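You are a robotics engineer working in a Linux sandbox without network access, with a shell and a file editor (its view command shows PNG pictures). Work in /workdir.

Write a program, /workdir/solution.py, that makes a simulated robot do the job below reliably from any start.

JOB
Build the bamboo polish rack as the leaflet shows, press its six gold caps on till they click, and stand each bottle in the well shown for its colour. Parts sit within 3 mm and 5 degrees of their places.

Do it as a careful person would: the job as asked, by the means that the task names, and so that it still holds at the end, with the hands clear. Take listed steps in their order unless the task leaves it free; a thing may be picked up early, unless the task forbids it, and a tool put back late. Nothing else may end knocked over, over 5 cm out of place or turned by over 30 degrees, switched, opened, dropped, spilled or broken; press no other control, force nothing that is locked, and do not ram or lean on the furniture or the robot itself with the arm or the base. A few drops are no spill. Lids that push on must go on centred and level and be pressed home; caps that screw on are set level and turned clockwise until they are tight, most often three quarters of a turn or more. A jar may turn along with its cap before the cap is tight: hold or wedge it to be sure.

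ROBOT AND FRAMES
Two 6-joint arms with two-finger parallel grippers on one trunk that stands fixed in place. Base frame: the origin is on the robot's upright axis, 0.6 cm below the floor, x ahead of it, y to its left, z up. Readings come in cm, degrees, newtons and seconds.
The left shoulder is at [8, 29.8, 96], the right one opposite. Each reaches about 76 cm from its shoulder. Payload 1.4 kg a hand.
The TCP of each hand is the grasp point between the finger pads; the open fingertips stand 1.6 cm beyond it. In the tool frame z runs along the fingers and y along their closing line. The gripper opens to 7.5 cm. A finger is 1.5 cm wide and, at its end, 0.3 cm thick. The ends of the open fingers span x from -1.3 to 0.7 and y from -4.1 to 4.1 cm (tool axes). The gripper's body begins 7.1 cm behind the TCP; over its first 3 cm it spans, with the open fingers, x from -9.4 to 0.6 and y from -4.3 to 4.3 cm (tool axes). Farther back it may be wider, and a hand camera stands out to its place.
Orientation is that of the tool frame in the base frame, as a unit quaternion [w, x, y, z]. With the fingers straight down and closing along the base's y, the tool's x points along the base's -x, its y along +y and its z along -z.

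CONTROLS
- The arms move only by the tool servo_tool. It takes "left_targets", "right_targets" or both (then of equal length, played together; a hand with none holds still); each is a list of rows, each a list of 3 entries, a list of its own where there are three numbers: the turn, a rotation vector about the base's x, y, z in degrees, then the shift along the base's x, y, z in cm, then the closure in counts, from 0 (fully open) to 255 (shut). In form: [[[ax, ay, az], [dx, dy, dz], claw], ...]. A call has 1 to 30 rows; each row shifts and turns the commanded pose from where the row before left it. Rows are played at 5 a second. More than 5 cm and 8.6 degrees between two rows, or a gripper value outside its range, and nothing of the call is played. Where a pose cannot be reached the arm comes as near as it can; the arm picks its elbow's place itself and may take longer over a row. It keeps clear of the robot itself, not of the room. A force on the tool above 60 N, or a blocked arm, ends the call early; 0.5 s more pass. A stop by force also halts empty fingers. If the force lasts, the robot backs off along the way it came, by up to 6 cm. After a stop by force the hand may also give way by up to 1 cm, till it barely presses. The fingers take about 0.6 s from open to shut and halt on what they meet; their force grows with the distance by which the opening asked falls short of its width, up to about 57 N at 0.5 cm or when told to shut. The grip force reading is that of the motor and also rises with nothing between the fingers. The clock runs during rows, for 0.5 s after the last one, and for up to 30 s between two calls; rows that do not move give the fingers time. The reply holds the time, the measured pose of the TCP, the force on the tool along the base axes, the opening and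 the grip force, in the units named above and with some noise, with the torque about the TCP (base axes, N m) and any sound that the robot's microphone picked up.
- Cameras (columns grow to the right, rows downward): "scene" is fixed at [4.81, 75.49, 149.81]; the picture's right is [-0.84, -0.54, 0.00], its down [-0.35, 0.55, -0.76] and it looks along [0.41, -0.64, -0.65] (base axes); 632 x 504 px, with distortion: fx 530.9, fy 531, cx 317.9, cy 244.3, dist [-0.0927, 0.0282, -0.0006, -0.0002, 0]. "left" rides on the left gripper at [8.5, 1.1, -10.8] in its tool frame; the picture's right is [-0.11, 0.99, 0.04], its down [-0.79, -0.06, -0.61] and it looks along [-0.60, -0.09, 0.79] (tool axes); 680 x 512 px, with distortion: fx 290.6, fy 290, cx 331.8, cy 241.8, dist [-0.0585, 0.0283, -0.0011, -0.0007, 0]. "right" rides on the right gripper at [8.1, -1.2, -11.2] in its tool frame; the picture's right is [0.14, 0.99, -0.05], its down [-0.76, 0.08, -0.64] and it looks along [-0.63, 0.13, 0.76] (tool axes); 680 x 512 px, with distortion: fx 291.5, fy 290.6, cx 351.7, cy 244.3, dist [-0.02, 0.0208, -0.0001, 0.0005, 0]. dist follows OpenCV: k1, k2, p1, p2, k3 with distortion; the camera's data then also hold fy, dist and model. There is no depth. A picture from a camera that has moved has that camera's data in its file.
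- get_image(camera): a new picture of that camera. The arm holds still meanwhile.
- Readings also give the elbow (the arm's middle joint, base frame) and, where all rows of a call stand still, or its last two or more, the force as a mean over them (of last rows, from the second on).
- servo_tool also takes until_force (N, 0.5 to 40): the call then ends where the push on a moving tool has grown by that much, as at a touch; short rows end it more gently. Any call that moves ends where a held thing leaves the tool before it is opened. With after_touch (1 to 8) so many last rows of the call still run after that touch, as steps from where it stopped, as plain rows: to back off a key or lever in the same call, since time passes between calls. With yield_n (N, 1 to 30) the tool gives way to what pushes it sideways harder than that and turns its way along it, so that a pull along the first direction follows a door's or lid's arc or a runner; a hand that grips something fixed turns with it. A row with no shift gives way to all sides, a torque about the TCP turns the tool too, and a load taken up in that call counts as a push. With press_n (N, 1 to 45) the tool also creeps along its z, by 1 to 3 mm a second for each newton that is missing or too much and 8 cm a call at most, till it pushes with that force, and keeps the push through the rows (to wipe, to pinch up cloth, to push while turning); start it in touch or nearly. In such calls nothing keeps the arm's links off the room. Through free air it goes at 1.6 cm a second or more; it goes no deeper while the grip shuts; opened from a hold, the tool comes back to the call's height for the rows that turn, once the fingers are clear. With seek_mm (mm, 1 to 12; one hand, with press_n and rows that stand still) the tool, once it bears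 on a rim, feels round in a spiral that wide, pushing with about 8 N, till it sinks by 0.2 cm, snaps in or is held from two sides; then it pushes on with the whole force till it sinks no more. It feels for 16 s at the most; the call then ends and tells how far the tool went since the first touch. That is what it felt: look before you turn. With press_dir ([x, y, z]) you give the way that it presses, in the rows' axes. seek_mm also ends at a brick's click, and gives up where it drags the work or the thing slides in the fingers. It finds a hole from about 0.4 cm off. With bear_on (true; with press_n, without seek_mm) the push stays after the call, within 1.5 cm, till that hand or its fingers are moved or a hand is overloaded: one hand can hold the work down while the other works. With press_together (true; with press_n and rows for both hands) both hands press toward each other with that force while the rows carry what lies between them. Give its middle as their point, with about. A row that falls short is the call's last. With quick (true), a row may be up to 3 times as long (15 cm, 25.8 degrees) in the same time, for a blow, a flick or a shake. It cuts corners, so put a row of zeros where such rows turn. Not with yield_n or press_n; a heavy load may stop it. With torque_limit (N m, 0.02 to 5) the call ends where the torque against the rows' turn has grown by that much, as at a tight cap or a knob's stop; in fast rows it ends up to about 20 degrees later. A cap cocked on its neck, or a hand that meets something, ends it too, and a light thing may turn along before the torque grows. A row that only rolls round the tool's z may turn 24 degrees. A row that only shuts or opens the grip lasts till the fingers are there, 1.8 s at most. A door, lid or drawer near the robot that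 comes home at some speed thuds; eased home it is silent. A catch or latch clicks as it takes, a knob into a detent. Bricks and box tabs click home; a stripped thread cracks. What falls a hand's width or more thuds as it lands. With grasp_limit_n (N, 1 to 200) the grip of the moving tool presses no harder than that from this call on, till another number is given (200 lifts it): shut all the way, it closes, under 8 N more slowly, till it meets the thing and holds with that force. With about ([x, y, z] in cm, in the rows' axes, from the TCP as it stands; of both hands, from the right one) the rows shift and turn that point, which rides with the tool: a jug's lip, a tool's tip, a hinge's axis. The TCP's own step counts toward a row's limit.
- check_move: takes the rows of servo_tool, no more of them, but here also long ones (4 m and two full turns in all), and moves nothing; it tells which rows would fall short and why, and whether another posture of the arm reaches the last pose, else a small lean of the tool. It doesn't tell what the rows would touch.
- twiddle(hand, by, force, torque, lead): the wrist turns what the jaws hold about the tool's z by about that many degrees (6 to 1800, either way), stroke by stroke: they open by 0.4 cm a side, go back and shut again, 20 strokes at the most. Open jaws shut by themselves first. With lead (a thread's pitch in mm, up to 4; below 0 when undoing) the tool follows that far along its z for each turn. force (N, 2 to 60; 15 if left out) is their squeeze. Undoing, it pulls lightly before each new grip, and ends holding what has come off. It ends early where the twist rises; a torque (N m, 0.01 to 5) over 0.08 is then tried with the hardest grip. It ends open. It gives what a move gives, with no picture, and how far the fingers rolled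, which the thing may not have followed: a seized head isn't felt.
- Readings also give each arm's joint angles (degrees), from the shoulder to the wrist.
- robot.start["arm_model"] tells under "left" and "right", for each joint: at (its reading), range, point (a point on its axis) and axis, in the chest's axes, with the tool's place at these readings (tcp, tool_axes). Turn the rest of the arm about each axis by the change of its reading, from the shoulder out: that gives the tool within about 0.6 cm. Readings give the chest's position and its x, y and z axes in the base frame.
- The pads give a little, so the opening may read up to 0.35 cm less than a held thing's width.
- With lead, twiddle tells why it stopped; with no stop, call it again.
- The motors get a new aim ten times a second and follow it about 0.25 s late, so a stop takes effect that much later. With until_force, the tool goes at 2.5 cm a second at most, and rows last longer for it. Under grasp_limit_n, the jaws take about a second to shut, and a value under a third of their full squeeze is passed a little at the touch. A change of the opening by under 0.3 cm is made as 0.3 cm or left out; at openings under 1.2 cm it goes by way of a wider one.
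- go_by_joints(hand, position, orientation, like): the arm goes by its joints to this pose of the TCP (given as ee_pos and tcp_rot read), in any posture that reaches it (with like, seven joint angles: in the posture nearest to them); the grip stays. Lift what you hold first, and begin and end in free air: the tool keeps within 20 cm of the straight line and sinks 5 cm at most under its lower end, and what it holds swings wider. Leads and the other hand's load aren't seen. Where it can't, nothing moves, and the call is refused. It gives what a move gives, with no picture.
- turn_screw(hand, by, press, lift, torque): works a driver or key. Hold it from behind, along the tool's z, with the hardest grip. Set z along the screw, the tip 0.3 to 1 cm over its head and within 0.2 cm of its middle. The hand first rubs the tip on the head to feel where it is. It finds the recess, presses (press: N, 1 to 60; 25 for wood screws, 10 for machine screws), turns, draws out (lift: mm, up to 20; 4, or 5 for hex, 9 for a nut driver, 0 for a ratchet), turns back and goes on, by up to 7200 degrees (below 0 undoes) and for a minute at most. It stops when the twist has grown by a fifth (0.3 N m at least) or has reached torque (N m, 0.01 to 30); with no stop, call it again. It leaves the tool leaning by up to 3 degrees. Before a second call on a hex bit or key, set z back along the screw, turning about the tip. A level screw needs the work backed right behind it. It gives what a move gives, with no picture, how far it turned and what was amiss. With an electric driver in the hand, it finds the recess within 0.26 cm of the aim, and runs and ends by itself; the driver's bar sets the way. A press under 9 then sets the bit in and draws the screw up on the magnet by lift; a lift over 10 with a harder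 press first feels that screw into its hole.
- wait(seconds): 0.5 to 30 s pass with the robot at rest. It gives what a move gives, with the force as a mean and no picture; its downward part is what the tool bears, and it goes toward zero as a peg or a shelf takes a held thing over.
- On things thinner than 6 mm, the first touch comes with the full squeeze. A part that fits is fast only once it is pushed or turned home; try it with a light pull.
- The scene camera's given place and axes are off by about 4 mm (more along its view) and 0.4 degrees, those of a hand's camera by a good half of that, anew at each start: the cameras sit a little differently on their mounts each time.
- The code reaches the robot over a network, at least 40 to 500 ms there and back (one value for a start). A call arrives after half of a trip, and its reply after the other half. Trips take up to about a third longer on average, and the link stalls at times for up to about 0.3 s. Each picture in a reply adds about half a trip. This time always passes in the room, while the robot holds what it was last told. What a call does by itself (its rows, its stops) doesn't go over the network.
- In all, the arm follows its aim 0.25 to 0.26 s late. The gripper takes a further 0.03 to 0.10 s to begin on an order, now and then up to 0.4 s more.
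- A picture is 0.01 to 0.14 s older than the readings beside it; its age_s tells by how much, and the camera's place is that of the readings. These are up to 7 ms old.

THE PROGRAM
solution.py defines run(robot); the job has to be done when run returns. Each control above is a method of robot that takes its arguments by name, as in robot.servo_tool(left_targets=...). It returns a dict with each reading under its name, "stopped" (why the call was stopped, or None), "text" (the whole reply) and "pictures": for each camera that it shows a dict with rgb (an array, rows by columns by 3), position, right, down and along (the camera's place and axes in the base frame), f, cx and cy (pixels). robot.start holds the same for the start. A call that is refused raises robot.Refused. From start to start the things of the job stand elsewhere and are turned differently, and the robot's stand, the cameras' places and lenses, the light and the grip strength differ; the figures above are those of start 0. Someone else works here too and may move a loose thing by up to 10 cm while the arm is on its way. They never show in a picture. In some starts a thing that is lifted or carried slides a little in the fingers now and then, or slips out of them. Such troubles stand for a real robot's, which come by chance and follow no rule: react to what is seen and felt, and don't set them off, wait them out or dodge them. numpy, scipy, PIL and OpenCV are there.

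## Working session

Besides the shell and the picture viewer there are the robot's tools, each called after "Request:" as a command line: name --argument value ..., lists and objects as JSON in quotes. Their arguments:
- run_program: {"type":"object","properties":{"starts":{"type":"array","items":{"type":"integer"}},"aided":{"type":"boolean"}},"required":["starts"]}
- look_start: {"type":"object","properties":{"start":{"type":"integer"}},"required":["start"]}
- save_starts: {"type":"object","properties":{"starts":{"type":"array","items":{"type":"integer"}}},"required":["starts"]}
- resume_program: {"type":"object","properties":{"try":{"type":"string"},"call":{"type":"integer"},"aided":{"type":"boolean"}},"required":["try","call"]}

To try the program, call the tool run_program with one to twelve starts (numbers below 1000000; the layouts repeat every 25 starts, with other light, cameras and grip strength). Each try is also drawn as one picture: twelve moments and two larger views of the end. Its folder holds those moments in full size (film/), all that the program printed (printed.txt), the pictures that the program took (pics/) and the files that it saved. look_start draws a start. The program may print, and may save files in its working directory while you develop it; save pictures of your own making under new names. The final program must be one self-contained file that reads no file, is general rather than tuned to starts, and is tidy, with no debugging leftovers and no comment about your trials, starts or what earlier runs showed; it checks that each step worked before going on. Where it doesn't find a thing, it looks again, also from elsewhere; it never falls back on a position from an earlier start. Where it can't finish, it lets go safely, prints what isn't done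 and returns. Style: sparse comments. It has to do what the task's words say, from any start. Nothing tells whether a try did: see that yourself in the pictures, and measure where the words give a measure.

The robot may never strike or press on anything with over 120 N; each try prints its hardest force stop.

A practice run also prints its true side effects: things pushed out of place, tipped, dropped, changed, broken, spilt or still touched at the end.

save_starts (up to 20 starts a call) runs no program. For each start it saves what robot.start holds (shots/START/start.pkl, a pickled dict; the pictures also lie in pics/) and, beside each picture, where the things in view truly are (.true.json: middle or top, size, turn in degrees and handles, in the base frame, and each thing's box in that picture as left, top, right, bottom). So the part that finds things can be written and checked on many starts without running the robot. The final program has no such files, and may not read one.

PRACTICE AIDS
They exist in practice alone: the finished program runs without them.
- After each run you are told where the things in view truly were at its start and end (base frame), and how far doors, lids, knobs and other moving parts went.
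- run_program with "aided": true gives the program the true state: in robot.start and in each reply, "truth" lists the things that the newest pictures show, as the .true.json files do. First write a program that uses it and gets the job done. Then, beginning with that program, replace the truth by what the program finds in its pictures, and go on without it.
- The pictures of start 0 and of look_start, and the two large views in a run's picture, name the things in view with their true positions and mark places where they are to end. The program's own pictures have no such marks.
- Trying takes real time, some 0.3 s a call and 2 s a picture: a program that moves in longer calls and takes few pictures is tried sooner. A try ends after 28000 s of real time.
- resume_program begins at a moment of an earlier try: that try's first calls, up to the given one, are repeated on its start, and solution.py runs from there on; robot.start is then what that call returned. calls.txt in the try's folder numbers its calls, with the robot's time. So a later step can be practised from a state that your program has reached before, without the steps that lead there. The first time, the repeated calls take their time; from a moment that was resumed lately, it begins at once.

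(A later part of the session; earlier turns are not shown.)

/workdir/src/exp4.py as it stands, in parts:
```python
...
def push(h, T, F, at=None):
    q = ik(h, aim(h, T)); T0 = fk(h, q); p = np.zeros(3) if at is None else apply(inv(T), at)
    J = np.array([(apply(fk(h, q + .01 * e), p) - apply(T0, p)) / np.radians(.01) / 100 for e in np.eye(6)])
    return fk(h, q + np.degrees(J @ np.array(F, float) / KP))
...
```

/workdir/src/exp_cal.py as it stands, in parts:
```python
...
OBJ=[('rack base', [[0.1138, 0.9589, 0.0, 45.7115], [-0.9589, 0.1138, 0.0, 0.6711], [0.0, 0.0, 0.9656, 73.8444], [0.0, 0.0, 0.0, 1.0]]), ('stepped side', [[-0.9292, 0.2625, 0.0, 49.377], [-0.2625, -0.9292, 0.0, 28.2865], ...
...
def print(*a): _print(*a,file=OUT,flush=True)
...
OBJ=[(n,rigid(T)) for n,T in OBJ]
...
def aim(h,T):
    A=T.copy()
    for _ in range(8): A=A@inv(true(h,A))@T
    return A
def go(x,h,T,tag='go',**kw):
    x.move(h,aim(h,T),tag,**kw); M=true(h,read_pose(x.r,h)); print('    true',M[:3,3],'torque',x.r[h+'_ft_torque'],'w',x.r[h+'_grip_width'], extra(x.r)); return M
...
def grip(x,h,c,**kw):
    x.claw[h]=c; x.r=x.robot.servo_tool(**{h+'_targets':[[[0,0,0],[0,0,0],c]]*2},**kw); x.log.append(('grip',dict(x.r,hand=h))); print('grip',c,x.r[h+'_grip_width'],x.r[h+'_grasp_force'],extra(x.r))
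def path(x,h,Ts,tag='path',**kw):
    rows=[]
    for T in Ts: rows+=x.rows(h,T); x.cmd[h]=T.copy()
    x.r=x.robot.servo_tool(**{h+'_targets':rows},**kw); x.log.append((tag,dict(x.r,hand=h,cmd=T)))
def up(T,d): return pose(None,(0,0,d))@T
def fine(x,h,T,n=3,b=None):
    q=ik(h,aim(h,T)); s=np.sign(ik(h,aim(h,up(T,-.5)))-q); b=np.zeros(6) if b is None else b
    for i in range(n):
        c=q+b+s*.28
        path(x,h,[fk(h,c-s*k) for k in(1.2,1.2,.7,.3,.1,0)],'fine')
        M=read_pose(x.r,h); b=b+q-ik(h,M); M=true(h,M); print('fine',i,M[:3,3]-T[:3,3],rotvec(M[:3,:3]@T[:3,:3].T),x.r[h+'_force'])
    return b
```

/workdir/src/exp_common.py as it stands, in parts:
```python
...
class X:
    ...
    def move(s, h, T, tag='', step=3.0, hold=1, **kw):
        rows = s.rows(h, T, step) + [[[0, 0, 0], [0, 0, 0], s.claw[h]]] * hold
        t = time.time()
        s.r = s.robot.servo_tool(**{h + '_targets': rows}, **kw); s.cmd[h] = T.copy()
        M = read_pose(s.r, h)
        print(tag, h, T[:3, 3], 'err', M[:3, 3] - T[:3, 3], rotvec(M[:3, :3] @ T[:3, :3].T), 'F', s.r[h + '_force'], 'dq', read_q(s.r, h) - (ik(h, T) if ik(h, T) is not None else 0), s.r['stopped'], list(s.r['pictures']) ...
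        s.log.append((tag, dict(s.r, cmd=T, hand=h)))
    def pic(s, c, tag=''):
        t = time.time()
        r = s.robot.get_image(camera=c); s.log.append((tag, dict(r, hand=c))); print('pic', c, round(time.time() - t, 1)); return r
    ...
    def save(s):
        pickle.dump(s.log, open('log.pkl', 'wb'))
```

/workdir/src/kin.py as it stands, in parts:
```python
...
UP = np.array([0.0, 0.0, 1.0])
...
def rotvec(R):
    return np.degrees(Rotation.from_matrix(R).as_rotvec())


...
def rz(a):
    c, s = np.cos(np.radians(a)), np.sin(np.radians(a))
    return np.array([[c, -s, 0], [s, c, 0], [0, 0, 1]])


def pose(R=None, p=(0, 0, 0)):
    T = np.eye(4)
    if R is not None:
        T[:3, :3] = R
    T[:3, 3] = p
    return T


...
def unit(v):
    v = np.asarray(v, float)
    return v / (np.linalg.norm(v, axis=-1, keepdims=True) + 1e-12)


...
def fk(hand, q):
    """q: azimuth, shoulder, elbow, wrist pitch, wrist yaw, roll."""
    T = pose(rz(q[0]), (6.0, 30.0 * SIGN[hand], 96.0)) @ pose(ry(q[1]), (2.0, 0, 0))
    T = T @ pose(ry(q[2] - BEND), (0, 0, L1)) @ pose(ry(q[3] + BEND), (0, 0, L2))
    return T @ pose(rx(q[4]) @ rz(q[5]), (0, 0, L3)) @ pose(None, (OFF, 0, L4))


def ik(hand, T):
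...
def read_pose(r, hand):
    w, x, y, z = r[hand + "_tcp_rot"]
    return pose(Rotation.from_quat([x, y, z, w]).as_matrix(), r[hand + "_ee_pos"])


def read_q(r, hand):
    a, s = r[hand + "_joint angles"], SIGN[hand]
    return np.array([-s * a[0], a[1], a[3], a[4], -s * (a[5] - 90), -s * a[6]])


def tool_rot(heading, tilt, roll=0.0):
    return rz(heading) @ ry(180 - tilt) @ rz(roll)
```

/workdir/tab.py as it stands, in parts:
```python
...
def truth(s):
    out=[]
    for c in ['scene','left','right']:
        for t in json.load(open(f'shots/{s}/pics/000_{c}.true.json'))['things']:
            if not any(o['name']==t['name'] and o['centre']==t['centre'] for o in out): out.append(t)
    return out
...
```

```bash
cd /workdir && cat off.py && cat mkcal.py && cat src/exp4.py && cat tab.py mont.py
```

```text
import sys; sys.path.insert(0,'src')
from kin import *
import pickle
from scipy.optimize import least_squares
from mont import mont
np.set_printoptions(precision=2,suppress=True,linewidth=170)
class Cam:
    def __init__(s,c):
        s.rgb=c['rgb']; s.f=np.array([c['f'],c['fy']]); s.c=np.array([c['cx'],c['cy']]); s.k=c['dist']
        R=np.array([c['right'],c['down'],c['along']]).T; u,_,v=np.linalg.svd(R)
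        s.T=pose(u@v,c['position']); s.img=cv2.GaussianBlur(s.rgb.astype(np.float32),(0,0),0.6)
    def proj(s,P):
        z=np.maximum(P[...,2],0.5); x=P[...,0]/z; y=P[...,1]/z; r=np.minimum(x*x+y*y,5); k=s.k
        g=1+k[0]*r+k[1]*r*r
        return np.stack([x*g+2*k[2]*x*y+k[3]*(r+2*x*x), y*g+k[2]*(r+2*y*y)+2*k[3]*x*y],-1)*s.f+s.c
G0=dict(sy=0.0,sx=9.4,sw=1.31,sl=15.12,sd=1.0,h0=2.6,h1=5.2,h2=7.8,ph=2.15,pr=0.3,hr=0.35,wx=5.0,wr=1.52,hx=9.4,bl=23.6,bw=18.0,bh=1.6,st=1.2,sl2=15.0,hl=21.6,hw=4.7,ht=1.2,pp=5.0)
def seg(a,b,n):
    a=np.array(a,float);b=np.array(b,float); t=(np.arange(n)+.5)[:,None]/n*.9+.05
    return a+t*(b-a), np.tile(unit(b-a),(n,1))
def rect(x0,x1,y0,y1,z,nx,ny):
    return [seg((x0,y0,z),(x1,y0,z),nx),seg((x0,y1,z),(x1,y1,z),nx),seg((x0,y0,z),(x0,y1,z),ny),seg((x1,y0,z),(x1,y1,z),ny)]
def circ(c,r,n):
    a=np.arange(n)*2*np.pi/n
    return np.array(c)+r*np.c_[np.cos(a),np.sin(a),0*a], np.c_[-np.sin(a),np.cos(a),0*a]
def model(name,g,eye):
    E=[];B=[]
    if name=='rack base':
        a,b,h=g['bl']/2,g['bw']/2,g['bh']
        E+=rect(-a,a,-b,b,h,24,20)+rect(-a,a,-b,b,0,24,20)
        for s in(-1,1): E+=rect(s*g['sx']-g['sw']/2,s*g['sx']+g['sw']/2,g['sy']-g['sl']/2,g['sy']+g['sl']/2,h,2,20)
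        B.append(((-a,-b,0),(a,b,h)))
    if name=='bamboo shelf':
        a,b,h=g['hl']/2,g['hw']/2,g['ht']
        E+=rect(-a,a,-b,b,h,24,6)+rect(-a,a,-b,b,0,24,6)
        for s in(-1,1): E.append(circ((s*g['hx'],0,h),g['hr'],8))
        for s in(-1,0,1): E.append(circ((s*g['wx'],0,h),g['wr'],16))
        B.append(((-a,-b,0),(a,b,h)))
    if name=='stepped side':
        a=g['st']/2; H=[g['h0'],g['h1'],g['h2']]; Y=[-g['sl2']/2,-g['pp']/2,g['pp']/2,g['sl2']/2]
        for i in range(3):
            E+=rect(-a,a,Y[i],Y[i+1],H[i],2,8)
            for s in(-1,1): E.append(seg((s*a,Y[i],H[i-1] if i else 0),(s*a,Y[i],H[i]),5))
            B.append(((-a,Y[i],0),(a,Y[3],H[i])))
            c=np.array([0,(i-1)*g['pp'],H[i]]); n=unit(np.cross(eye-c,UP))
            for s in(-1,1): E.append(seg(c+s*n*g['pr']+UP*.2,c+s*n*g['pr']+UP*(g['ph']-.3),4))
        for s in(-1,1): E.append(seg((s*a,Y[3],0),(s*a,Y[3],H[2]),12))
    return np.vstack([e[0] for e in E]),np.vstack([e[1] for e in E]),B
def hidden(P,eye,boxes):
    hid=np.zeros(len(P),bool)
    for T,lo,hi in boxes:
        Ti=np.linalg.inv(T); p=apply(Ti,P); e=apply(Ti,eye); d=e-p; d[np.abs(d)<1e-9]=1e-9
        t0=(np.array(lo)+.02-p)/d; t1=(np.array(hi)-.02-p)/d
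        tn=np.minimum(t0,t1).max(1); tf=np.maximum(t0,t1).min(1)
        hid|=(tf>np.maximum(tn,0))&(tn<1)
    return hid
def measure(cam,uv,n,R):
    t=np.arange(-R-1,R+1.01,.5); tg=np.c_[-n[:,1],n[:,0]]
    pr=0
    for o in(-1,0,1):
        q=(uv[:,None]+t[None,:,None]*n[:,None]+o*tg[:,None]).astype(np.float32)
        pr=pr+cv2.remap(cam.img,q[...,0],q[...,1],cv2.INTER_CUBIC,borderMode=cv2.BORDER_REPLICATE)/3
    g=np.linalg.norm(pr[:,2:]-pr[:,:-2],axis=2); t=t[1:-1]
    pk=(g[:,1:-1]>=g[:,:-2])&(g[:,1:-1]>g[:,2:])
    sc=np.where(pk,np.minimum(g[:,1:-1],25)*np.exp(-.5*(t[1:-1]/(R*.6))**2),0)
    i=sc.argmax(1)+1; k=np.arange(len(uv)); a,b,c=g[k,i-1],g[k,i],g[k,i+1]
    d=t[i]+.5*.5*(a-c)/np.minimum(a-2*b+c,-1e-6)
    return d,(sc.max(1)>0)&(b>8)
def objT(t,s):
    T=pose(rz(t['yaw']),(*t['centre'][:2],t['foot_top_z'][0])); T[:3,:3]*=s; return T
def dpose(x): return pose(rot(x[:3]),x[3:6])
def corners(t):
    s=np.array(t['size'])/2
    c=np.array([[i,j,k] for i in(-1,1) for j in(-1,1) for k in(-1,1)])*s
    return apply(pose(rz(t['yaw']),t['centre']),c)
def boxinit(cam,tool,truth):
    X=inv(tool)@cam.T
    ts=[t for t in truth if 'box' in t and t['name'] in('rack base','bamboo shelf','locking cap','gel polish bottle','stepped side')]
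    def f(x):
        C=inv(tool@dpose(x)@X); r=[x[:3]/3,x[3:]/.2]
        for t in ts:
            u=cam.proj(apply(C,corners(t))); e=np.r_[u.min(0),u.max(0)]-t['box']
            if t['name'] in('gel polish bottle','locking cap'): e=(e[:2]+e[2:])/2
            if t['name']=='stepped side': e=e*.3
            r.append(e/2)
        return np.concatenate(r)
    x=least_squares(f,np.zeros(6),loss='soft_l1').x
    return least_squares(f,x,loss='cauchy').x
def load_views(path):
    log=pickle.load(open(path,'rb')); V=[]; last=log[0][1]
    for tag,r in log[1:]:
        if 'clock' in r: last=r
        if r['pictures'] and r['hand']!='scene':
            h=r['hand']; cam=Cam(r['pictures'][h]); cam.hand=h; cam.tool=read_pose(last,h); cam.q=read_q(last,h); cam.r=last; cam.truth=r.get('truth'); cam.tag=tag
            cam.X=inv(cam.tool)@cam.T; V.append(cam)
    for h in SIGN:
        I=[v.rgb.max(2) for v in V if v.hand==h]
        if not I: continue
        m=cv2.dilate((np.percentile(I,90,axis=0)<75).astype(np.uint8),np.ones((9,9)))>0
        m[350:]=True
        for v in V:
            if v.hand==h: v.mask=m
    return log,V
def matches(cam,C,objs,g,R):
    eye=C[:3,3]; M=[];boxes=[]
    for name,T in objs:
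        P,t,B=model(name,g,apply(np.linalg.inv(T),eye)); M.append((apply(T,P),t@T[:3,:3].T)); boxes+=[(T,*b) for b in B]
    out=[]
    for P,t in M:
        Pc=apply(inv(C),P); uv=cam.proj(Pc); tg=unit(cam.proj(apply(inv(C),P+.05*t))-uv); n=np.c_[tg[:,1],-tg[:,0]]
        ok=(Pc[:,2]>5)&(np.linalg.norm(Pc,axis=1)<55)&(uv[:,0]>5)&(uv[:,0]<675)&(uv[:,1]>5)&(uv[:,1]<505)&~hidden(P,eye,boxes)
        i=np.flatnonzero(ok); i=i[~cam.mask[uv[i,1].astype(int),uv[i,0].astype(int)]]
        if len(i)==0: out.append(None); continue
        d,good=measure(cam,uv[i],n[i],R); i=i[good]; d=d[good]
        out.append((i,uv[i]+d[:,None]*n[i],n[i],P[i]))
    return out
def fitview(cam,x,objs,g,Rs=(6,4,3,2)):
    for R in Rs:
        M=[m for m in matches(cam,cam.tool@dpose(x)@cam.X,objs,g,R) if m is not None]
        U,N,P=[np.vstack([m[k] for m in M]) for k in(1,2,3)]
        def f(x): return np.r_[((cam.proj(apply(inv(cam.tool@dpose(x)@cam.X),P))-U)*N).sum(1),x[:3]/10,x[3:]/1.5]
        s=least_squares(f,x,loss='cauchy',f_scale=R/4); x=s.x
    return x,np.median(np.abs(s.fun)),len(U)
def overlay(cam,x,objs,g,R=2,z=1):
    im=cv2.resize(cam.rgb[...,::-1],None,fx=z,fy=z,interpolation=cv2.INTER_CUBIC); C=cam.tool@dpose(x)@cam.X
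    for m in matches(cam,C,objs,g,R):
        if m is None: continue
        for u in cam.proj(apply(inv(C),m[3])): cv2.circle(im,tuple(((u+.5)*z-.5).round().astype(int)),1,(0,0,255),-1)
    return im
from scipy.optimize import minimize
def woodmask(rgb):
    f=cv2.GaussianBlur(rgb.astype(np.float32),(0,0),1)+4
    r,g,b=f[...,0],f[...,1],f[...,2]
    return ((np.log(r/b)>.55)&(np.log(r/g)>.08)&(np.log(r/g)<.5)&(np.log(g/b)>.3)).astype(np.float32)
def render(cam,C,objs,g,z=.25):
    im=np.zeros((128,170),np.uint8)
    for name,T in objs:
        for lo,hi in model(name,g,np.ones(3))[2]:
            c=np.array([[(lo,hi)[i][0],(lo,hi)[j][1],(lo,hi)[k][2]] for i in(0,1) for j in(0,1) for k in(0,1)])
            P=apply(inv(C)@T,c)
            if P[:,2].min()<2: continue
            cv2.fillConvexPoly(im,cv2.convexHull((((cam.proj(P)+.5)*z-.5)*16).astype(np.int32)),255,cv2.LINE_AA,4)
    return im/255.
def maskinit(cam,objs,g,x0):
    m=cv2.resize((woodmask(cam.rgb)*2-1)*~cam.mask,(170,128),interpolation=cv2.INTER_AREA)
    B=[]
    for name,T in objs:
        for lo,hi in model(name,g,np.ones(3))[2]:
            B.append(apply(T,np.array([[(lo,hi)[i][0],(lo,hi)[j][1],(lo,hi)[k][2]] for i in(0,1) for j in(0,1) for k in(0,1)])))
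    B=np.array(B)
    def f(x):
        im=np.zeros((128,170),np.uint8); P=apply(inv(cam.tool@dpose(x*[1,1,1,.2,.2,.2])@cam.X),B); U=cam.proj(P)
        for p,u in zip(P,U):
            if p[:,2].min()>2: cv2.fillConvexPoly(im,cv2.convexHull((((u+.5)*.25-.5)*16).astype(np.int32)),255,cv2.LINE_AA,4)
        return -(im*m).sum()/255+.1*x@x
    x=x0/[1,1,1,.2,.2,.2]
    for st in(3,1):
        x=minimize(f,x,method='Nelder-Mead',options=dict(initial_simplex=np.vstack([x,x+st*np.eye(6)]),maxfev=500)).x
    return x*[1,1,1,.2,.2,.2]

def bundle(V,tr,g,s,free,Rs=(4,3,2,2),xo=None):
    names=[t['name'] for t in tr]; T0=[objT(t,1) for t in tr]
    if xo is None: xo=np.zeros((len(tr),4))
    def unpack(p):
        gg=dict(g); gg.update(zip(free,p[:len(free)])); k=len(free)
        o=p[k:k+4*len(tr)].reshape(-1,4); k+=4*len(tr)
        objs=[(n,T@pose(rz(a[3])*s,a[:3])) for n,T,a in zip(names,T0,o)]
        return gg,o,objs,p[k:].reshape(-1,6)
    p=np.r_[[g[f] for f in free],xo.ravel(),np.ravel([v.x for v in V])]; nk=len(free)+4*len(tr)
    for R in Rs:
        gg,o,objs,xs=unpack(p)
        M=[matches(v,v.tool@dpose(x)@v.X,objs,gg,R) for v,x in zip(V,xs)]
        def fv(p):
            gg,o,objs,xs=unpack(p); out=[]; cache={}
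            for v,x,mm in zip(V,xs,M):
                C=v.tool@dpose(x)@v.X; r=[]
                for (n,T),m in zip(objs,mm):
                    if m is None: continue
                    if n=='stepped side' or n not in cache: cache[n]=model(n,gg,apply(np.linalg.inv(T),C[:3,3]))[0]
                    r.append(((v.proj(apply(inv(C)@T,cache[n][m[0]]))-m[1])*m[2]).sum(1))
                out.append(np.concatenate(r))
            return out
        r0=fv(p); off=np.cumsum([0]+[len(r) for r in r0]); r=np.concatenate(r0); J=np.zeros((len(r),len(p)))
        for k in range(nk):
            d=p.copy(); d[k]+=1e-3; J[:,k]=(np.concatenate(fv(d))-r)/1e-3
        for k in range(6):
            d=p.copy(); d[nk+k::6]+=1e-3; dd=(np.concatenate(fv(d))-r)/1e-3
            for i in range(len(V)): J[off[i]:off[i+1],nk+6*i+k]=dd[off[i]:off[i+1]]
        W=np.r_[np.zeros(len(free))+1e-3,np.tile([1/.03,1/.03,1/.02,1/.3],len(tr)),np.tile([.1,.1,.1,1,1,1],len(V))]**2; pr=p.copy(); pr[:len(free)]=0
        d=0*p
        for it in range(8):
            w=1/(1+((r+J@d)/(R/5))**2); d=-np.linalg.solve(J.T@(J*w[:,None])+np.diag(W),J.T@(w*r)+W*pr)
        p=p+d; print(R,np.median(np.abs(r+J@d)),len(r))
    gg,o,objs,xs=unpack(p)
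    for v,x in zip(V,xs): v.x=x
    return gg,o,objs
def rectify(v,T,o,a,b,ra,rb,res=.02):
    A,B=np.meshgrid(np.arange(*ra,res),np.arange(*rb,res)[::-1]); P=np.array(o)+A[...,None]*np.array(a)+B[...,None]*np.array(b)
    u=v.proj(apply(inv(v.tool@dpose(v.x)@v.X)@T,P)).astype(np.float32)
    im=cv2.remap(v.rgb[...,::-1],u[...,0],u[...,1],cv2.INTER_CUBIC)
    for x in range(int(np.ceil(ra[0])),int(ra[1])+1):
        c=int((x-ra[0])/res); cv2.line(im,(c,0),(c,10),(0,0,255)); cv2.putText(im,str(x),(c-5,24),0,.4,(0,0,255))
        for y in range(int(np.ceil(rb[0])),int(rb[1])+1): cv2.circle(im,(c,int((rb[1]-y)/res)),1,(0,0,255),-1)
    for y in range(int(np.ceil(rb[0])),int(rb[1])+1): cv2.putText(im,str(y),(2,int((rb[1]-y)/res)+4),0,.4,(0,0,255))
    return im
def lever(q):
    a=np.radians([q[1],q[1]+q[2]-BEND,q[1]+q[2]+q[3]]); w=1.2*12*np.sin(a[2]); e=w+2.0*L2*np.sin(a[1])
    T=fk('left',q); ax=rz(q[0])@ry(q[1]+q[2]+q[3])@[1,0,0]
    return np.array([0,e+3.2*L1*np.sin(a[0]),e,w,ax@np.cross(T[:3,2]*8,-UP),T[:3,2]@np.cross(T[:3,0]*1,-UP)])/100
def kmodel(h,q,p):
    p=p.reshape(-1,6); B=pose(None,(6,30*SIGN[h],92))
    return B@dpose(p[3])@inv(B)@fk(h,q+p[0]+p[1]*lever(q)+p[2]*(q-[0,30,80,50,0,0])/100)@dpose(p[4])
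def kfit(W,sig,loss='soft_l1'):
    sig=np.ravel(sig)
    def f(p):
        r=[]
        for v in W:
            D=inv(v.tool@dpose(v.x))@kmodel(v.hand,v.q,p*sig); r.append(np.r_[rotvec(D[:3,:3])/.08,apply(D,(0,0,12))/.02-(0,0,12/.02)])
        return np.r_[np.ravel(r),p]
    s=least_squares(f,np.zeros(30),loss=loss); return s.x*sig,s.fun[:6*len(W)].reshape(-1,6)*[.08,.08,.08,.02,.02,.02],s.cost
SIG=np.array([[3]*6,[.5]*6,[0]*6,[.3,.3,.3,1.5,1.5,1.5],[.3,.3,.3,.2,.2,.2]],float)
from off import *
import inspect
st=sys.argv[1]
V,objs,g=pickle.load(open(f'v/k{st}.pkl','rb')); cal={}
for h in SIGN:
    W=[v for v in V if v.hand==h and v.tag=='view' and v.n>200]
    p=kfit(W,[[1,1,1,4,3,3],[0,1,1,8,8,3],[0]*6,[.3,1,0,2,2,2],[.3,.3,.3,.2,.2,.2]])[0]; p[24:]=0; cal[h]=p.round(4).tolist()
open('src/exp_cal.py','w').write(f"CAL={cal}\nOBJ={[(n,T.round(4).tolist()) for n,T in objs]}\n"+''.join(inspect.getsource(f) for f in(dpose,lever,kmodel))+'''
import sys
OUT=open('out.txt','w')
_print=print
def print(*a): _print(*a,file=OUT,flush=True)
S=np.linalg.norm(np.array(OBJ[0][1])[:3,0])
def rigid(T):
    T=np.array(T); T[:3,:3]=rz(np.degrees(np.arctan2(T[1,0],T[0,0]))); return T
OBJ=[(n,rigid(T)) for n,T in OBJ]
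def true(h,T): return kmodel(h,ik(h,T),np.array(CAL[h]))
def aim(h,T):
    A=T.copy()
    for _ in range(8): A=A@inv(true(h,A))@T
    return A
def go(x,h,T,tag='go',**kw):
    x.move(h,aim(h,T),tag,**kw); M=true(h,read_pose(x.r,h)); print('    true',M[:3,3],'torque',x.r[h+'_ft_torque'],'w',x.r[h+'_grip_width'], extra(x.r)); return M
def extra(r): return [l for l in r['text'].split('\\n') if not l.startswith(('left_','right_','chest','clock','left joints','right joints'))]
def grip(x,h,c,**kw):
    x.claw[h]=c; x.r=x.robot.servo_tool(**{h+'_targets':[[[0,0,0],[0,0,0],c]]*2},**kw); x.log.append(('grip',dict(x.r,hand=h))); print('grip',c,x.r[h+'_grip_width'],x.r[h+'_grasp_force'],extra(x.r))
def path(x,h,Ts,tag='path',**kw):
    rows=[]
    for T in Ts: rows+=x.rows(h,T); x.cmd[h]=T.copy()
    x.r=x.robot.servo_tool(**{h+'_targets':rows},**kw); x.log.append((tag,dict(x.r,hand=h,cmd=T)))
def up(T,d): return pose(None,(0,0,d))@T
def fine(x,h,T,n=3,b=None):
    q=ik(h,aim(h,T)); s=np.sign(ik(h,aim(h,up(T,-.5)))-q); b=np.zeros(6) if b is None else b
    for i in range(n):
        c=q+b+s*.28
        path(x,h,[fk(h,c-s*k) for k in(1.2,1.2,.7,.3,.1,0)],'fine')
        M=read_pose(x.r,h); b=b+q-ik(h,M); M=true(h,M); print('fine',i,M[:3,3]-T[:3,3],rotvec(M[:3,:3]@T[:3,:3].T),x.r[h+'_force'])
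    return b
''')
KP = np.array([80, 80, 80, 10, 10, 10.])
def push(h, T, F, at=None):
    q = ik(h, aim(h, T)); T0 = fk(h, q); p = np.zeros(3) if at is None else apply(inv(T), at)
    J = np.array([(apply(fk(h, q + .01 * e), p) - apply(T0, p)) / np.radians(.01) / 100 for e in np.eye(6)])
    return fk(h, q + np.degrees(J @ np.array(F, float) / KP))
def run(robot):
    x = X(robot); B = OBJ[0][1]; h = 'left'
    def say(tag, T, G=np.eye(4)):
        D = inv(T) @ true(h, read_pose(x.r, h)) @ inv(G); print(tag, D[:3, 3], rotvec(D[:3, :3]), x.r[h + '_force'], x.r[h + '_grip_width'], extra(x.r))
    try:
        x.move('right', pose(tool_rot(0, 0), (28, -30, 97)), 'park')
        T = pose(tool_rot(-36, 20), (44, 0, 88)); go(x, h, T); q = ik(h, x.cmd[h]); p0 = read_pose(x.r, h)[:3, 3]
        J = np.array([(fk(h, q + .01 * e)[:3, 3] - fk(h, q)[:3, 3]) / .01 for e in np.eye(6)[[1, 3, 4]]]).T
        c = 0; L = []
        for d in [.1] * 5 + [.04] * 10 + [-.1] * 5 + [-.04] * 12:
            c += d; path(x, h, [fk(h, q + c * np.array([0, 1, 0, 1, 1, 0]))]); L.append([c, *np.linalg.solve(J, read_pose(x.r, h)[:3, 3] - p0)])
        for i in range(4):
            x.r = robot.wait(seconds=1); L.append([c, *np.linalg.solve(J, read_pose(x.r, h)[:3, 3] - p0)])
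        for l in np.array(L).T: print('ramp', *np.round(l * 100).astype(int))
        G = pose(tool_rot(90, 0), (-10.9 * S, -1, 1.6 * S + .9)); T = B @ G
        grip(x, h, 170); go(x, h, up(T, 12)); go(x, h, up(T, 3)); fine(x, h, up(T, 1.5), 2); go(x, h, T, step=.5); grip(x, h, 255)
        D = np.array([-4., -5, 0]); D = np.array([-4.5, -1.5, 0]) * 1.35
        path(x, h, [push(h, pose(None, D * k) @ T, unit(D) * 2.5 + UP * 1) for k in np.linspace(0, 1, 12)]); B = pose(None, D) @ B; say('drag', B, G)
        path(x, h, [aim(h, B @ G)]); say('drag', B, G); x.pic(h, 'rim')
        B = rigid(true(h, read_pose(x.r, h)) @ inv(G)); B[2, 3] = OBJ[0][1][2, 3]; print('base', B[:3, 3], rotvec(B[:3, :3]))
        path(x, h, [read_pose(x.r, h)]); grip(x, h, 170); go(x, h, up(B @ G, 12)); x.pic(h, 'after')
        G = pose(tool_rot(90, 20), np.array([0, 2.0, 4.6]) * S); T = OBJ[1][1] @ G
        grip(x, h, 160); go(x, h, up(T, 7)); x.pic(h, 'pre'); fine(x, h, up(T, 5.5), 1); x.pic(h, 'pre'); go(x, h, T, step=1); grip(x, h, 255); x.pic(h, 'grip'); say('grip', T)
        go(x, h, up(T, 3), step=.5); x.pic(h, 'lift'); go(x, h, up(T, 8)); x.pic(h, 'lift')
        N = B @ pose(None, (-9.4 * S, 0, .6 * S))
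        go(x, h, pose(None, (-5, -8, 9)) @ T); go(x, h, up(N @ G, 9)); x.pic(h, 'hover'); go(x, h, up(N @ G, 2.5)); x.pic(h, 'hover')
        def P(dx, dy, dz, pitch, F, yaw=0):
            O = N @ pose(rz(yaw) @ rx(-pitch), (dx, 7.5 * S + dy, dz)) @ pose(None, (0, -7.5 * S, 0))
            return push(h, O @ G, N[:3, :3] @ F + UP * .65)
        path(x, h, [P(0, -.7, z, 3, (0, 0, 0)) for z in (2, 1.6, 1.3)] + [P(0, -.7, 1, 3, (0, 0, -f)) for f in (0, .7, 1.5)]); say('touch', N, G); x.pic(h, 'touch')
        path(x, h, [P(d, -.7, .6, 3, (0, 0, -1.5)) for d in .9 * np.sin(np.linspace(0, 2 * np.pi, 20))]); say('sweep', N, G); x.pic(h, 'sweep')
        path(x, h, [P(0, -.7, .3, 3, (0, 0, -2), d) for d in 2 * np.sin(np.linspace(0, 2 * np.pi, 12))]); say('yaw', N, G)
        path(x, h, [P(0, 0, .3, 3, (0, f, -1.5)) for f in (0, .5, 1, 1.5, 2)]); say('back', N, G); x.pic(h, 'back')
        path(x, h, [P(0, 0, 0, p, (0, 1.5, -3)) for p in (3, 2, 1, 0, 0)]); say('down', N, G)
        path(x, h, [P(0, 0, 0, 0, (0, 0, -f)) for f in (3, 6, 6)]); say('seat', N, G); x.pic(h, 'seat')
        path(x, h, [read_pose(x.r, h)]); grip(x, h, 160); x.pic(h, 'open'); x.move(h, up(x.cmd[h], 9), step=1); x.pic(h, 'after'); x.pic('scene')
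    finally:
        x.save()
import json,numpy as np,pickle
def truth(s):
    out=[]
    for c in ['scene','left','right']:
        for t in json.load(open(f'shots/{s}/pics/000_{c}.true.json'))['things']:
            if not any(o['name']==t['name'] and o['centre']==t['centre'] for o in out): out.append(t)
    return out
if __name__=='__main__':
  for s in range(25):
    T=truth(s)
    g=lambda n:[t for t in T if t['name']==n]
    b=g('rack base')[0]
    B=np.array([t['centre'] for t in g('gel polish bottle')])
    D=np.linalg.norm(B[:,None]-B[None],axis=2)+100*np.eye(len(B))
    print(s,'base',b['centre'],b['yaw'],b['size'],'| sides',[(t['centre'][:2],t['yaw']) for t in g('stepped side')],g('stepped side')[0]['size'])
    print('   shelf',[(t['centre'][:2],t['yaw']) for t in g('bamboo shelf')],g('bamboo shelf')[0]['size'],'bot',len(B),B.min(0)[:2],B.max(0)[:2],round(D.min(),1),g('gel polish bottle')[0]['size'],'caps',[(t['centre'][:2],t['size'],t['tilt']) for t in g('locking cap')], set(t['name'] for t in T)-{'rack base','stepped side','bamboo shelf','gel polish bottle','locking cap'})
import sys,cv2,numpy as np
def mont(ims,cols,out,scale=1.0):
    h=max(i.shape[0] for i in ims); w=max(i.shape[1] for i in ims)
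    rows=(len(ims)+cols-1)//cols
    M=np.zeros((rows*h,cols*w,3),np.uint8)
    for k,i in enumerate(ims):
        r,c=divmod(k,cols); M[r*h:r*h+i.shape[0],c*w:c*w+i.shape[1]]=i
    if scale!=1: M=cv2.resize(M,None,fx=scale,fy=scale,interpolation=cv2.INTER_AREA if scale<1 else cv2.INTER_CUBIC)
    cv2.imwrite(out,M)
if __name__=='__main__':
    out,cols,scale=sys.argv[1],int(sys.argv[2]),float(sys.argv[3])
    mont([cv2.imread(f) for f in sys.argv[4:]],cols,out,scale)
```

View /workdir/start0/pics/000_scene.png

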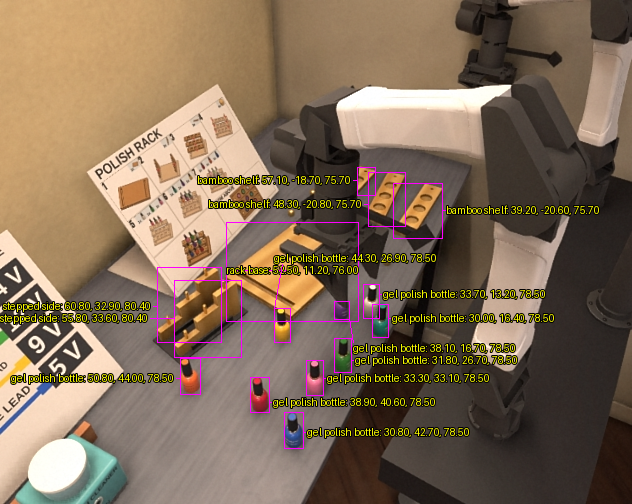

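```bash
cd /workdir && ls runs runs/005_start4 runs/005_start4/pics | head -80; python3 mont.py v/m.png 3 0.8 $(ls runs/005_start4/pics/*left.png | sed -n '2p;5p;9p') $(ls runs/005_start4/pics/*right.png | sed -n '2p;5p;9p')
```

```text
runs:
002_start1
004_start0
005_start1
005_start10
005_start4
007_start1
008_start1

runs/005_start4:
calls.txt
film
film.png
log.pkl
pics
printed.txt
solution.py

runs/005_start4/pics:
000_left.json
000_left.png
000_right.json
000_right.png
000_scene.json
000_scene.png
005_left.json
005_left.png
007_left.json
007_left.png
009_left.json
009_left.png
012_left.json
012_left.png
014_left.json
014_left.png
017_left.json
017_left.png
019_left.json
019_left.png
022_left.json
022_left.png
024_left.json
024_left.png
027_left.json
027_left.png
029_left.json
029_left.png
032_left.json
032_left.png
034_left.json
034_left.png
037_left.json
037_left.png
040_left.json
040_left.png
042_left.json
042_left.png
045_left.json
045_left.png
047_left.json
047_left.png
050_left.json
050_left.png
052_left.json
052_left.png
055_left.json
055_left.png
057_left.json
057_left.png
060_left.json
060_left.png
062_left.json
062_left.png
065_left.json
065_left.png
067_left.json
067_left.png
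070_left.json
070_left.png
072_left.json
```

View /workdir/v/m.png

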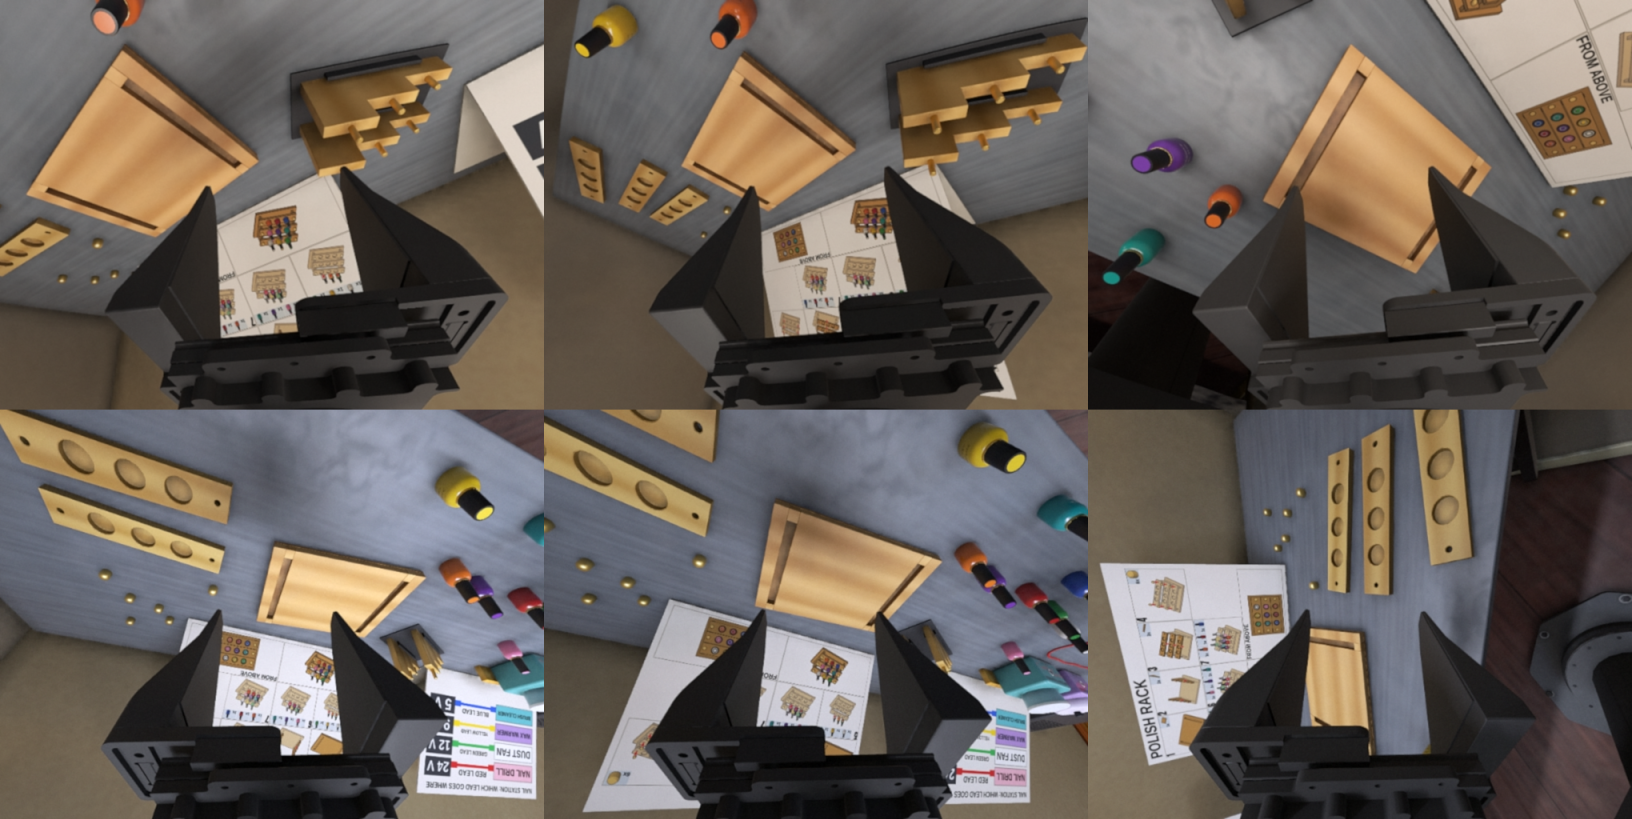

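```bash
cd /workdir && python3 -c "
from tab import *
for t in truth(1): print(t['name'],t['centre'],t['yaw'],t['size'])
import glob,os
print(sorted(set(t['tilt'] for s in os.listdir('shots') for t in truth(s))))
"; head -c 300 src/exp_cal.py; cat runs/008_start1/printed.txt | tail -5
cat > src/exp5.py <<'EOF'
def run(robot):
    x = X(robot); B = OBJ[0][1]; h = 'left'; rng = np.random.default_rng(0)
    def jpath(qs):
        rows = []
        for q in qs:
            T = fk(h, q); rows.append([list(rotvec(T[:3, :3] @ x.cmd[h][:3, :3].T)), list(T[:3, 3] - x.cmd[h][:3, 3]), x.claw[h]]); x.cmd[h] = T
        x.r = robot.servo_tool(left_targets=rows)
    try:
        x.move('right', pose(tool_rot(0, 0), (28, -30, 97)), 'park')
        T = pose(tool_rot(-36, 20), (44, 0, 88)); go(x, h, T); q0 = ik(h, x.cmd[h])
        pat = np.array([1, 1, -1, 1, 1, 1.])
        for name, amps, rep in [('a', np.linspace(.9, .1, 16), 1), ('b', np.linspace(.7, .1, 14), 2), ('c', np.linspace(.9, .1, 29), 1), ('none', [0, 0], 1)]:
            E = []; t = time.time()
            for k in range(8):
                q = q0 + rng.normal(0, .3, 6)
                jpath([q + pat * a * (-1) ** i for i, a in enumerate(amps) for _ in range(rep)] + [q])
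                E.append(np.r_[10 * rz(-q[0]) @ (read_pose(x.r, h)[:3, 3] - fk(h, q)[:3, 3]), read_q(x.r, h) - q])
            print(name, time.time() - t); print(np.array(E)); print('sd', np.std(E, 0))
        for i in range(6):
            jpath([q, q]); print('same', 10 * rz(-q[0]) @ (read_pose(x.r, h)[:3, 3] - fk(h, q)[:3, 3]))
        G = pose(tool_rot(90, 0), (-10.9 * S, 0, 1.6 * S + .9)); T = B @ G
        grip(x, h, 170); go(x, h, up(T, 12)); go(x, h, up(T, 3)); fine(x, h, up(T, 1.5), 2); go(x, h, T, step=.5); grip(x, h, 255)
        D = np.array([-9, -3, 0])
        path(x, h, [push(h, pose(None, D * k) @ T, unit(D) * 2.5 + UP * 1) for k in np.linspace(0, 1, 20)]); B = pose(None, D) @ B
        path(x, h, [aim(h, B @ G)]); x.pic(h, 'rim')
        path(x, h, [read_pose(x.r, h)]); grip(x, h, 170); x.move(h, up(x.cmd[h], 14)); x.pic(h, 'after'); grip(x, h, 0)
        for tilt, p in [(20, (0, 8, 12.5)), (40, (0, 12, 12))]:
            T = OBJ[1][1] @ pose(tool_rot(110, tilt), p); go(x, h, up(T, 3)); go(x, h, T); x.pic(h, 'peg')
    finally:
        x.save()
EOF
(cat src/kin.py src/exp_common.py src/exp_cal.py; sed -n '1,5p' src/exp4.py; cat src/exp5.py) > solution.py
```

```text
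rack base [45.7, 0.7, 74.6] -83.0 [22.8, 17.4, 1.6]
stepped side [49.4, 28.3, 79.1] -164.0 [1.2, 14.5, 9.6]
stepped side [54.2, 29.6, 79.1] -164.0 [1.2, 14.5, 9.6]
bamboo shelf [32.1, -25.7, 74.4] -81.0 [20.8, 4.5, 1.2]
gel polish bottle [30.4, 34.5, 77.2] 55.0 [2.8, 2.8, 6.7]
gel polish bottle [30.4, 14.8, 77.2] 177.0 [2.8, 2.8, 6.7]
gel polish bottle [23.0, 19.4, 77.2] -110.0 [2.8, 2.8, 6.7]
bamboo shelf [41.5, -24.8, 74.4] -80.0 [20.8, 4.5, 1.2]
gel polish bottle [35.1, 30.7, 77.2] -147.0 [2.8, 2.8, 6.7]
gel polish bottle [37.9, 23.0, 77.2] 145.0 [2.8, 2.8, 6.7]
gel polish bottle [25.7, 40.5, 77.2] 89.0 [2.8, 2.8, 6.7]
bamboo shelf [48.4, -23.7, 74.4] -79.0 [20.8, 4.5, 1.2]
gel polish bottle [25.0, 24.2, 77.2] 152.0 [2.8, 2.8, 6.7]
gel polish bottle [32.6, 24.2, 77.2] 56.0 [2.8, 2.8, 6.7]
gel polish bottle [22.5, 10.4, 77.2] -122.0 [2.8, 2.8, 6.7]
locking cap [59.9, -35.9, 74.6] -13.0 [1.5, 1.5, 1.5]
[0]
CAL={'left': [-0.7084, 0.0164, 0.3767, 0.9474, -2.3952, 0.9288, 0.0, 0.3629, 0.2461, 3.1582, 4.9977, 8.6678, -0.0, -0.0, 0.0, -0.0, 0.0, -0.0, -0.0623, -0.8253, -0.0, 0.5929, -0.3191, -0.1138, 0.0, 0.0, 0.0, 0.0, 0.0, 0.0], 'right': [-0.1368, -0.5007, 0.8088, -0.0376, 0.3376, 0.9302, -0.0, 0.6997, 0
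```

Request:
run_program --starts '[1]' --aided true

```text
start 1: the program ran to its end; ended at 188 s after 61 calls; force stops 0; side effects: none; picture: runs/009_start1/film.png
truly, at the start (base frame, cm): rack base middle [45.7, 0.7, 74.6], turned -83.0 degrees; stepped side middle [49.4, 28.3, 79.1], turned -164.0 degrees; stepped side middle [54.2, 29.6, 79.1], turned -164.0 degrees; bamboo shelf middle [32.1, -25.7, 74.4], turned -81.0 degrees; gel polish bottle middle [30.4, 34.5, 77.2], turned 55.0 degrees; gel polish bottle middle [30.4, 14.8, 77.2], turned 177.0 degrees; gel polish bottle middle [23.0, 19.4, 77.2], turned -110.0 degrees; bamboo shelf middle [41.5, -24.8, 74.4], turned -80.0 degrees; gel polish bottle middle [35.1, 30.7, 77.2], turned -147.0 degrees; gel polish bottle middle [37.9, 23.0, 77.2], turned 145.0 degrees; gel polish bottle middle [25.7, 40.5, 77.2], turned 89.0 degrees; bamboo shelf middle [48.4, -23.7, 74.4], turned -79.0 degrees; gel polish bottle middle [25.0, 24.2, 77.2], turned 152.0 degrees; gel polish bottle middle [32.6, 24.2, 77.2], turned 56.0 degrees; gel polish bottle middle [22.5, 10.4, 77.2], turned -122.0 degrees; locking cap middle [59.9, -35.9, 74.6], turned -13.0 degrees
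truly, at the end (base frame, cm): rack base middle [38.9, -2.1, 74.6], turned -80.0 degrees; stepped side middle [49.4, 28.3, 79.1], turned -164.0 degrees; stepped side middle [54.2, 29.6, 79.1], turned -164.0 degrees; bamboo shelf middle [32.1, -25.7, 74.4], turned -81.0 degrees; gel polish bottle middle [30.4, 34.5, 77.2], turned 55.0 degrees; gel polish bottle middle [30.4, 14.8, 77.2], turned 177.0 degrees; gel polish bottle middle [23.0, 19.4, 77.2], turned -110.0 degrees; bamboo shelf middle [41.5, -24.8, 74.4], turned -80.0 degrees; gel polish bottle middle [35.1, 30.7, 77.2], turned -147.0 degrees; gel polish bottle middle [37.9, 23.0, 77.2], turned 145.0 degrees; gel polish bottle middle [25.7, 40.5, 77.2], turned 89.0 degrees; bamboo shelf middle [48.4, -23.7, 74.4], turned -79.0 degrees; gel polish bottle middle [25.0, 24.2, 77.2], turned 152.0 degrees; gel polish bottle middle [32.6, 24.2, 77.2], turned 56.0 degrees; gel polish bottle middle [22.5, 10.4, 77.2], turned -122.0 degrees; locking cap middle [59.9, -35.9, 74.6], turned -13.0 degrees
```

```bash
cd /workdir && head -52 runs/009_start1/out.txt | cut -c1-150; python3 mont.py v/m.png 2 1.3 $(ls runs/009_start1/pics/*left.png | tail -2)
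```

```text
park right [ 28. -30.  97.] err [ 0.03 -0.04 -0.19] [0.11 0.11 0.  ] F [-1.0, -1.2, -1.4] dq [-0.2   0.18  0.32 -0.4  -0.1  -0.2 ] None [] 1.2
go left [43.85 -0.3  88.24] err [-0.04  0.1   0.21] [ 0.01 -0.17  0.43] F [-5.9, 3.6, -1.2] dq [ 0.07 -0.51  0.37 -0.03 -0.23 -0.27] None [] 1.4
    true [43.96  0.1  88.21] torque [-0.02, -0.02, 0.09] w 7.5 []
a 18.581892251968384
[[-0.32 -0.67 -0.65 -0.06 -0.07  0.38 -0.36  0.03  0.02]
 [ 0.08 -0.45  0.76 -0.02 -0.09 -0.02 -0.05  0.16  0.11]
 [-0.37 -0.16  1.09 -0.03 -0.14  0.05  0.09 -0.07  0.12]
 [-1.3  -0.82 -2.59 -0.15  0.18  0.31 -0.04 -0.03  0.22]
 [-0.67  0.07  0.19  0.   -0.04  0.1   0.15  0.21  0.26]
 [-0.81 -0.22  1.6  -0.02 -0.35  0.22  0.11  0.1   0.02]
 [-0.93 -0.98 -1.06 -0.03 -0.07  0.34 -0.18  0.15  0.07]
 [-0.47 -1.32  0.62 -0.13 -0.24  0.29 -0.23 -0.07 -0.16]]
sd [0.4  0.44 1.27 0.05 0.14 0.14 0.17 0.1  0.12]
b 29.206668853759766
[[-1.14 -1.33 -1.2  -0.17 -0.1   0.47 -0.27 -0.03 -0.07]
 [-0.43 -0.95 -1.05 -0.14  0.07  0.24 -0.14  0.12  0.03]
 [-0.59 -0.82  1.04 -0.1  -0.16  0.05  0.12 -0.13  0.1 ]
 [-1.25 -1.69 -1.71 -0.3  -0.11  0.48 -0.17 -0.25 -0.18]
 [-1.43 -1.24 -0.44 -0.13 -0.12  0.43 -0.13 -0.03 -0.05]
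 [-1.55 -1.29 -1.36 -0.14 -0.01  0.42 -0.04  0.08 -0.25]
 [-1.45 -1.67 -1.7  -0.14  0.    0.4  -0.12  0.1   0.02]
 [-0.18 -1.06  0.22 -0.04  0.02  0.    0.09  0.09  0.12]]
sd [0.49 0.29 0.91 0.07 0.08 0.18 0.12 0.12 0.12]
c 30.671855211257935
[[-1.13 -1.1   0.24 -0.18 -0.13  0.18  0.19 -0.08 -0.07]
 [-1.47 -1.44 -1.52 -0.18  0.01  0.31  0.06 -0.02 -0.06]
 [-1.78 -0.56 -1.4  -0.05 -0.13  0.55 -0.16 -0.01  0.07]
 [-1.45 -1.22 -1.07 -0.14 -0.08  0.45 -0.15 -0.08 -0.12]
 [-1.19 -2.08 -0.45 -0.26 -0.06  0.25 -0.   -0.09 -0.04]
 [-0.1  -0.62  2.36 -0.1  -0.19 -0.06  0.18 -0.02 -0.05]
 [-1.1  -0.75  0.72 -0.03 -0.21  0.28 -0.04  0.05  0.08]
 [-0.49 -0.32  1.32 -0.02  0.02 -0.23  0.34 -0.04  0.01]]
sd [0.51 0.53 1.3  0.08 0.08 0.24 0.17 0.04 0.07]
none 6.05023193359375
[[-2.72 -1.78 -3.29 -0.12  0.4  -0.06  0.5   0.21 -0.1 ]
 [-1.19 -0.98 -1.73 -0.14  0.26 -0.07  0.23  0.07  0.27]
 [-1.34 -1.67 -0.62 -0.22  0.12 -0.17  0.39 -0.18 -0.08]
 [-0.37 -0.27 -0.68 -0.07  0.16  0.03  0.09  0.04  0.27]
 [-1.53 -1.75  0.57 -0.32 -0.29  0.35  0.06 -0.21 -0.08]
 [-1.63 -1.07 -1.11 -0.11  0.04  0.22  0.16  0.15  0.1 ]
 [-1.41 -0.03 -1.39  0.03 -0.1   0.49 -0.17  0.1   0.07]
 [-1.77  0.06  3.19  0.02 -0.73  0.57 -0.09  0.05  0.12]]
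sd [0.61 0.72 1.77 0.11 0.33 0.26 0.21 0.14 0.14]
same [-1.77  0.06  3.19]
same [-1.77  0.06  3.19]
same [-1.77  0.06  3.19]
same [-1.77  0.06  3.19]
same [-1.77  0.06  3.19]
same [-1.77  0.06  3.19]
grip 170 2.53 0.0 []
go left [44.43 10.94 88.37] err [-0.07  0.03  0.05] [ 0.04 -0.23 -0.46] F [-3.0, 1.2, 0.2] dq [-0.07 -0.37  0.5  -0.34 -0.08  0.34] None [] 1.6
    true [44.4  11.16 88.34] torque [0.06, -0.02, 0.0] w 2.53 []
```

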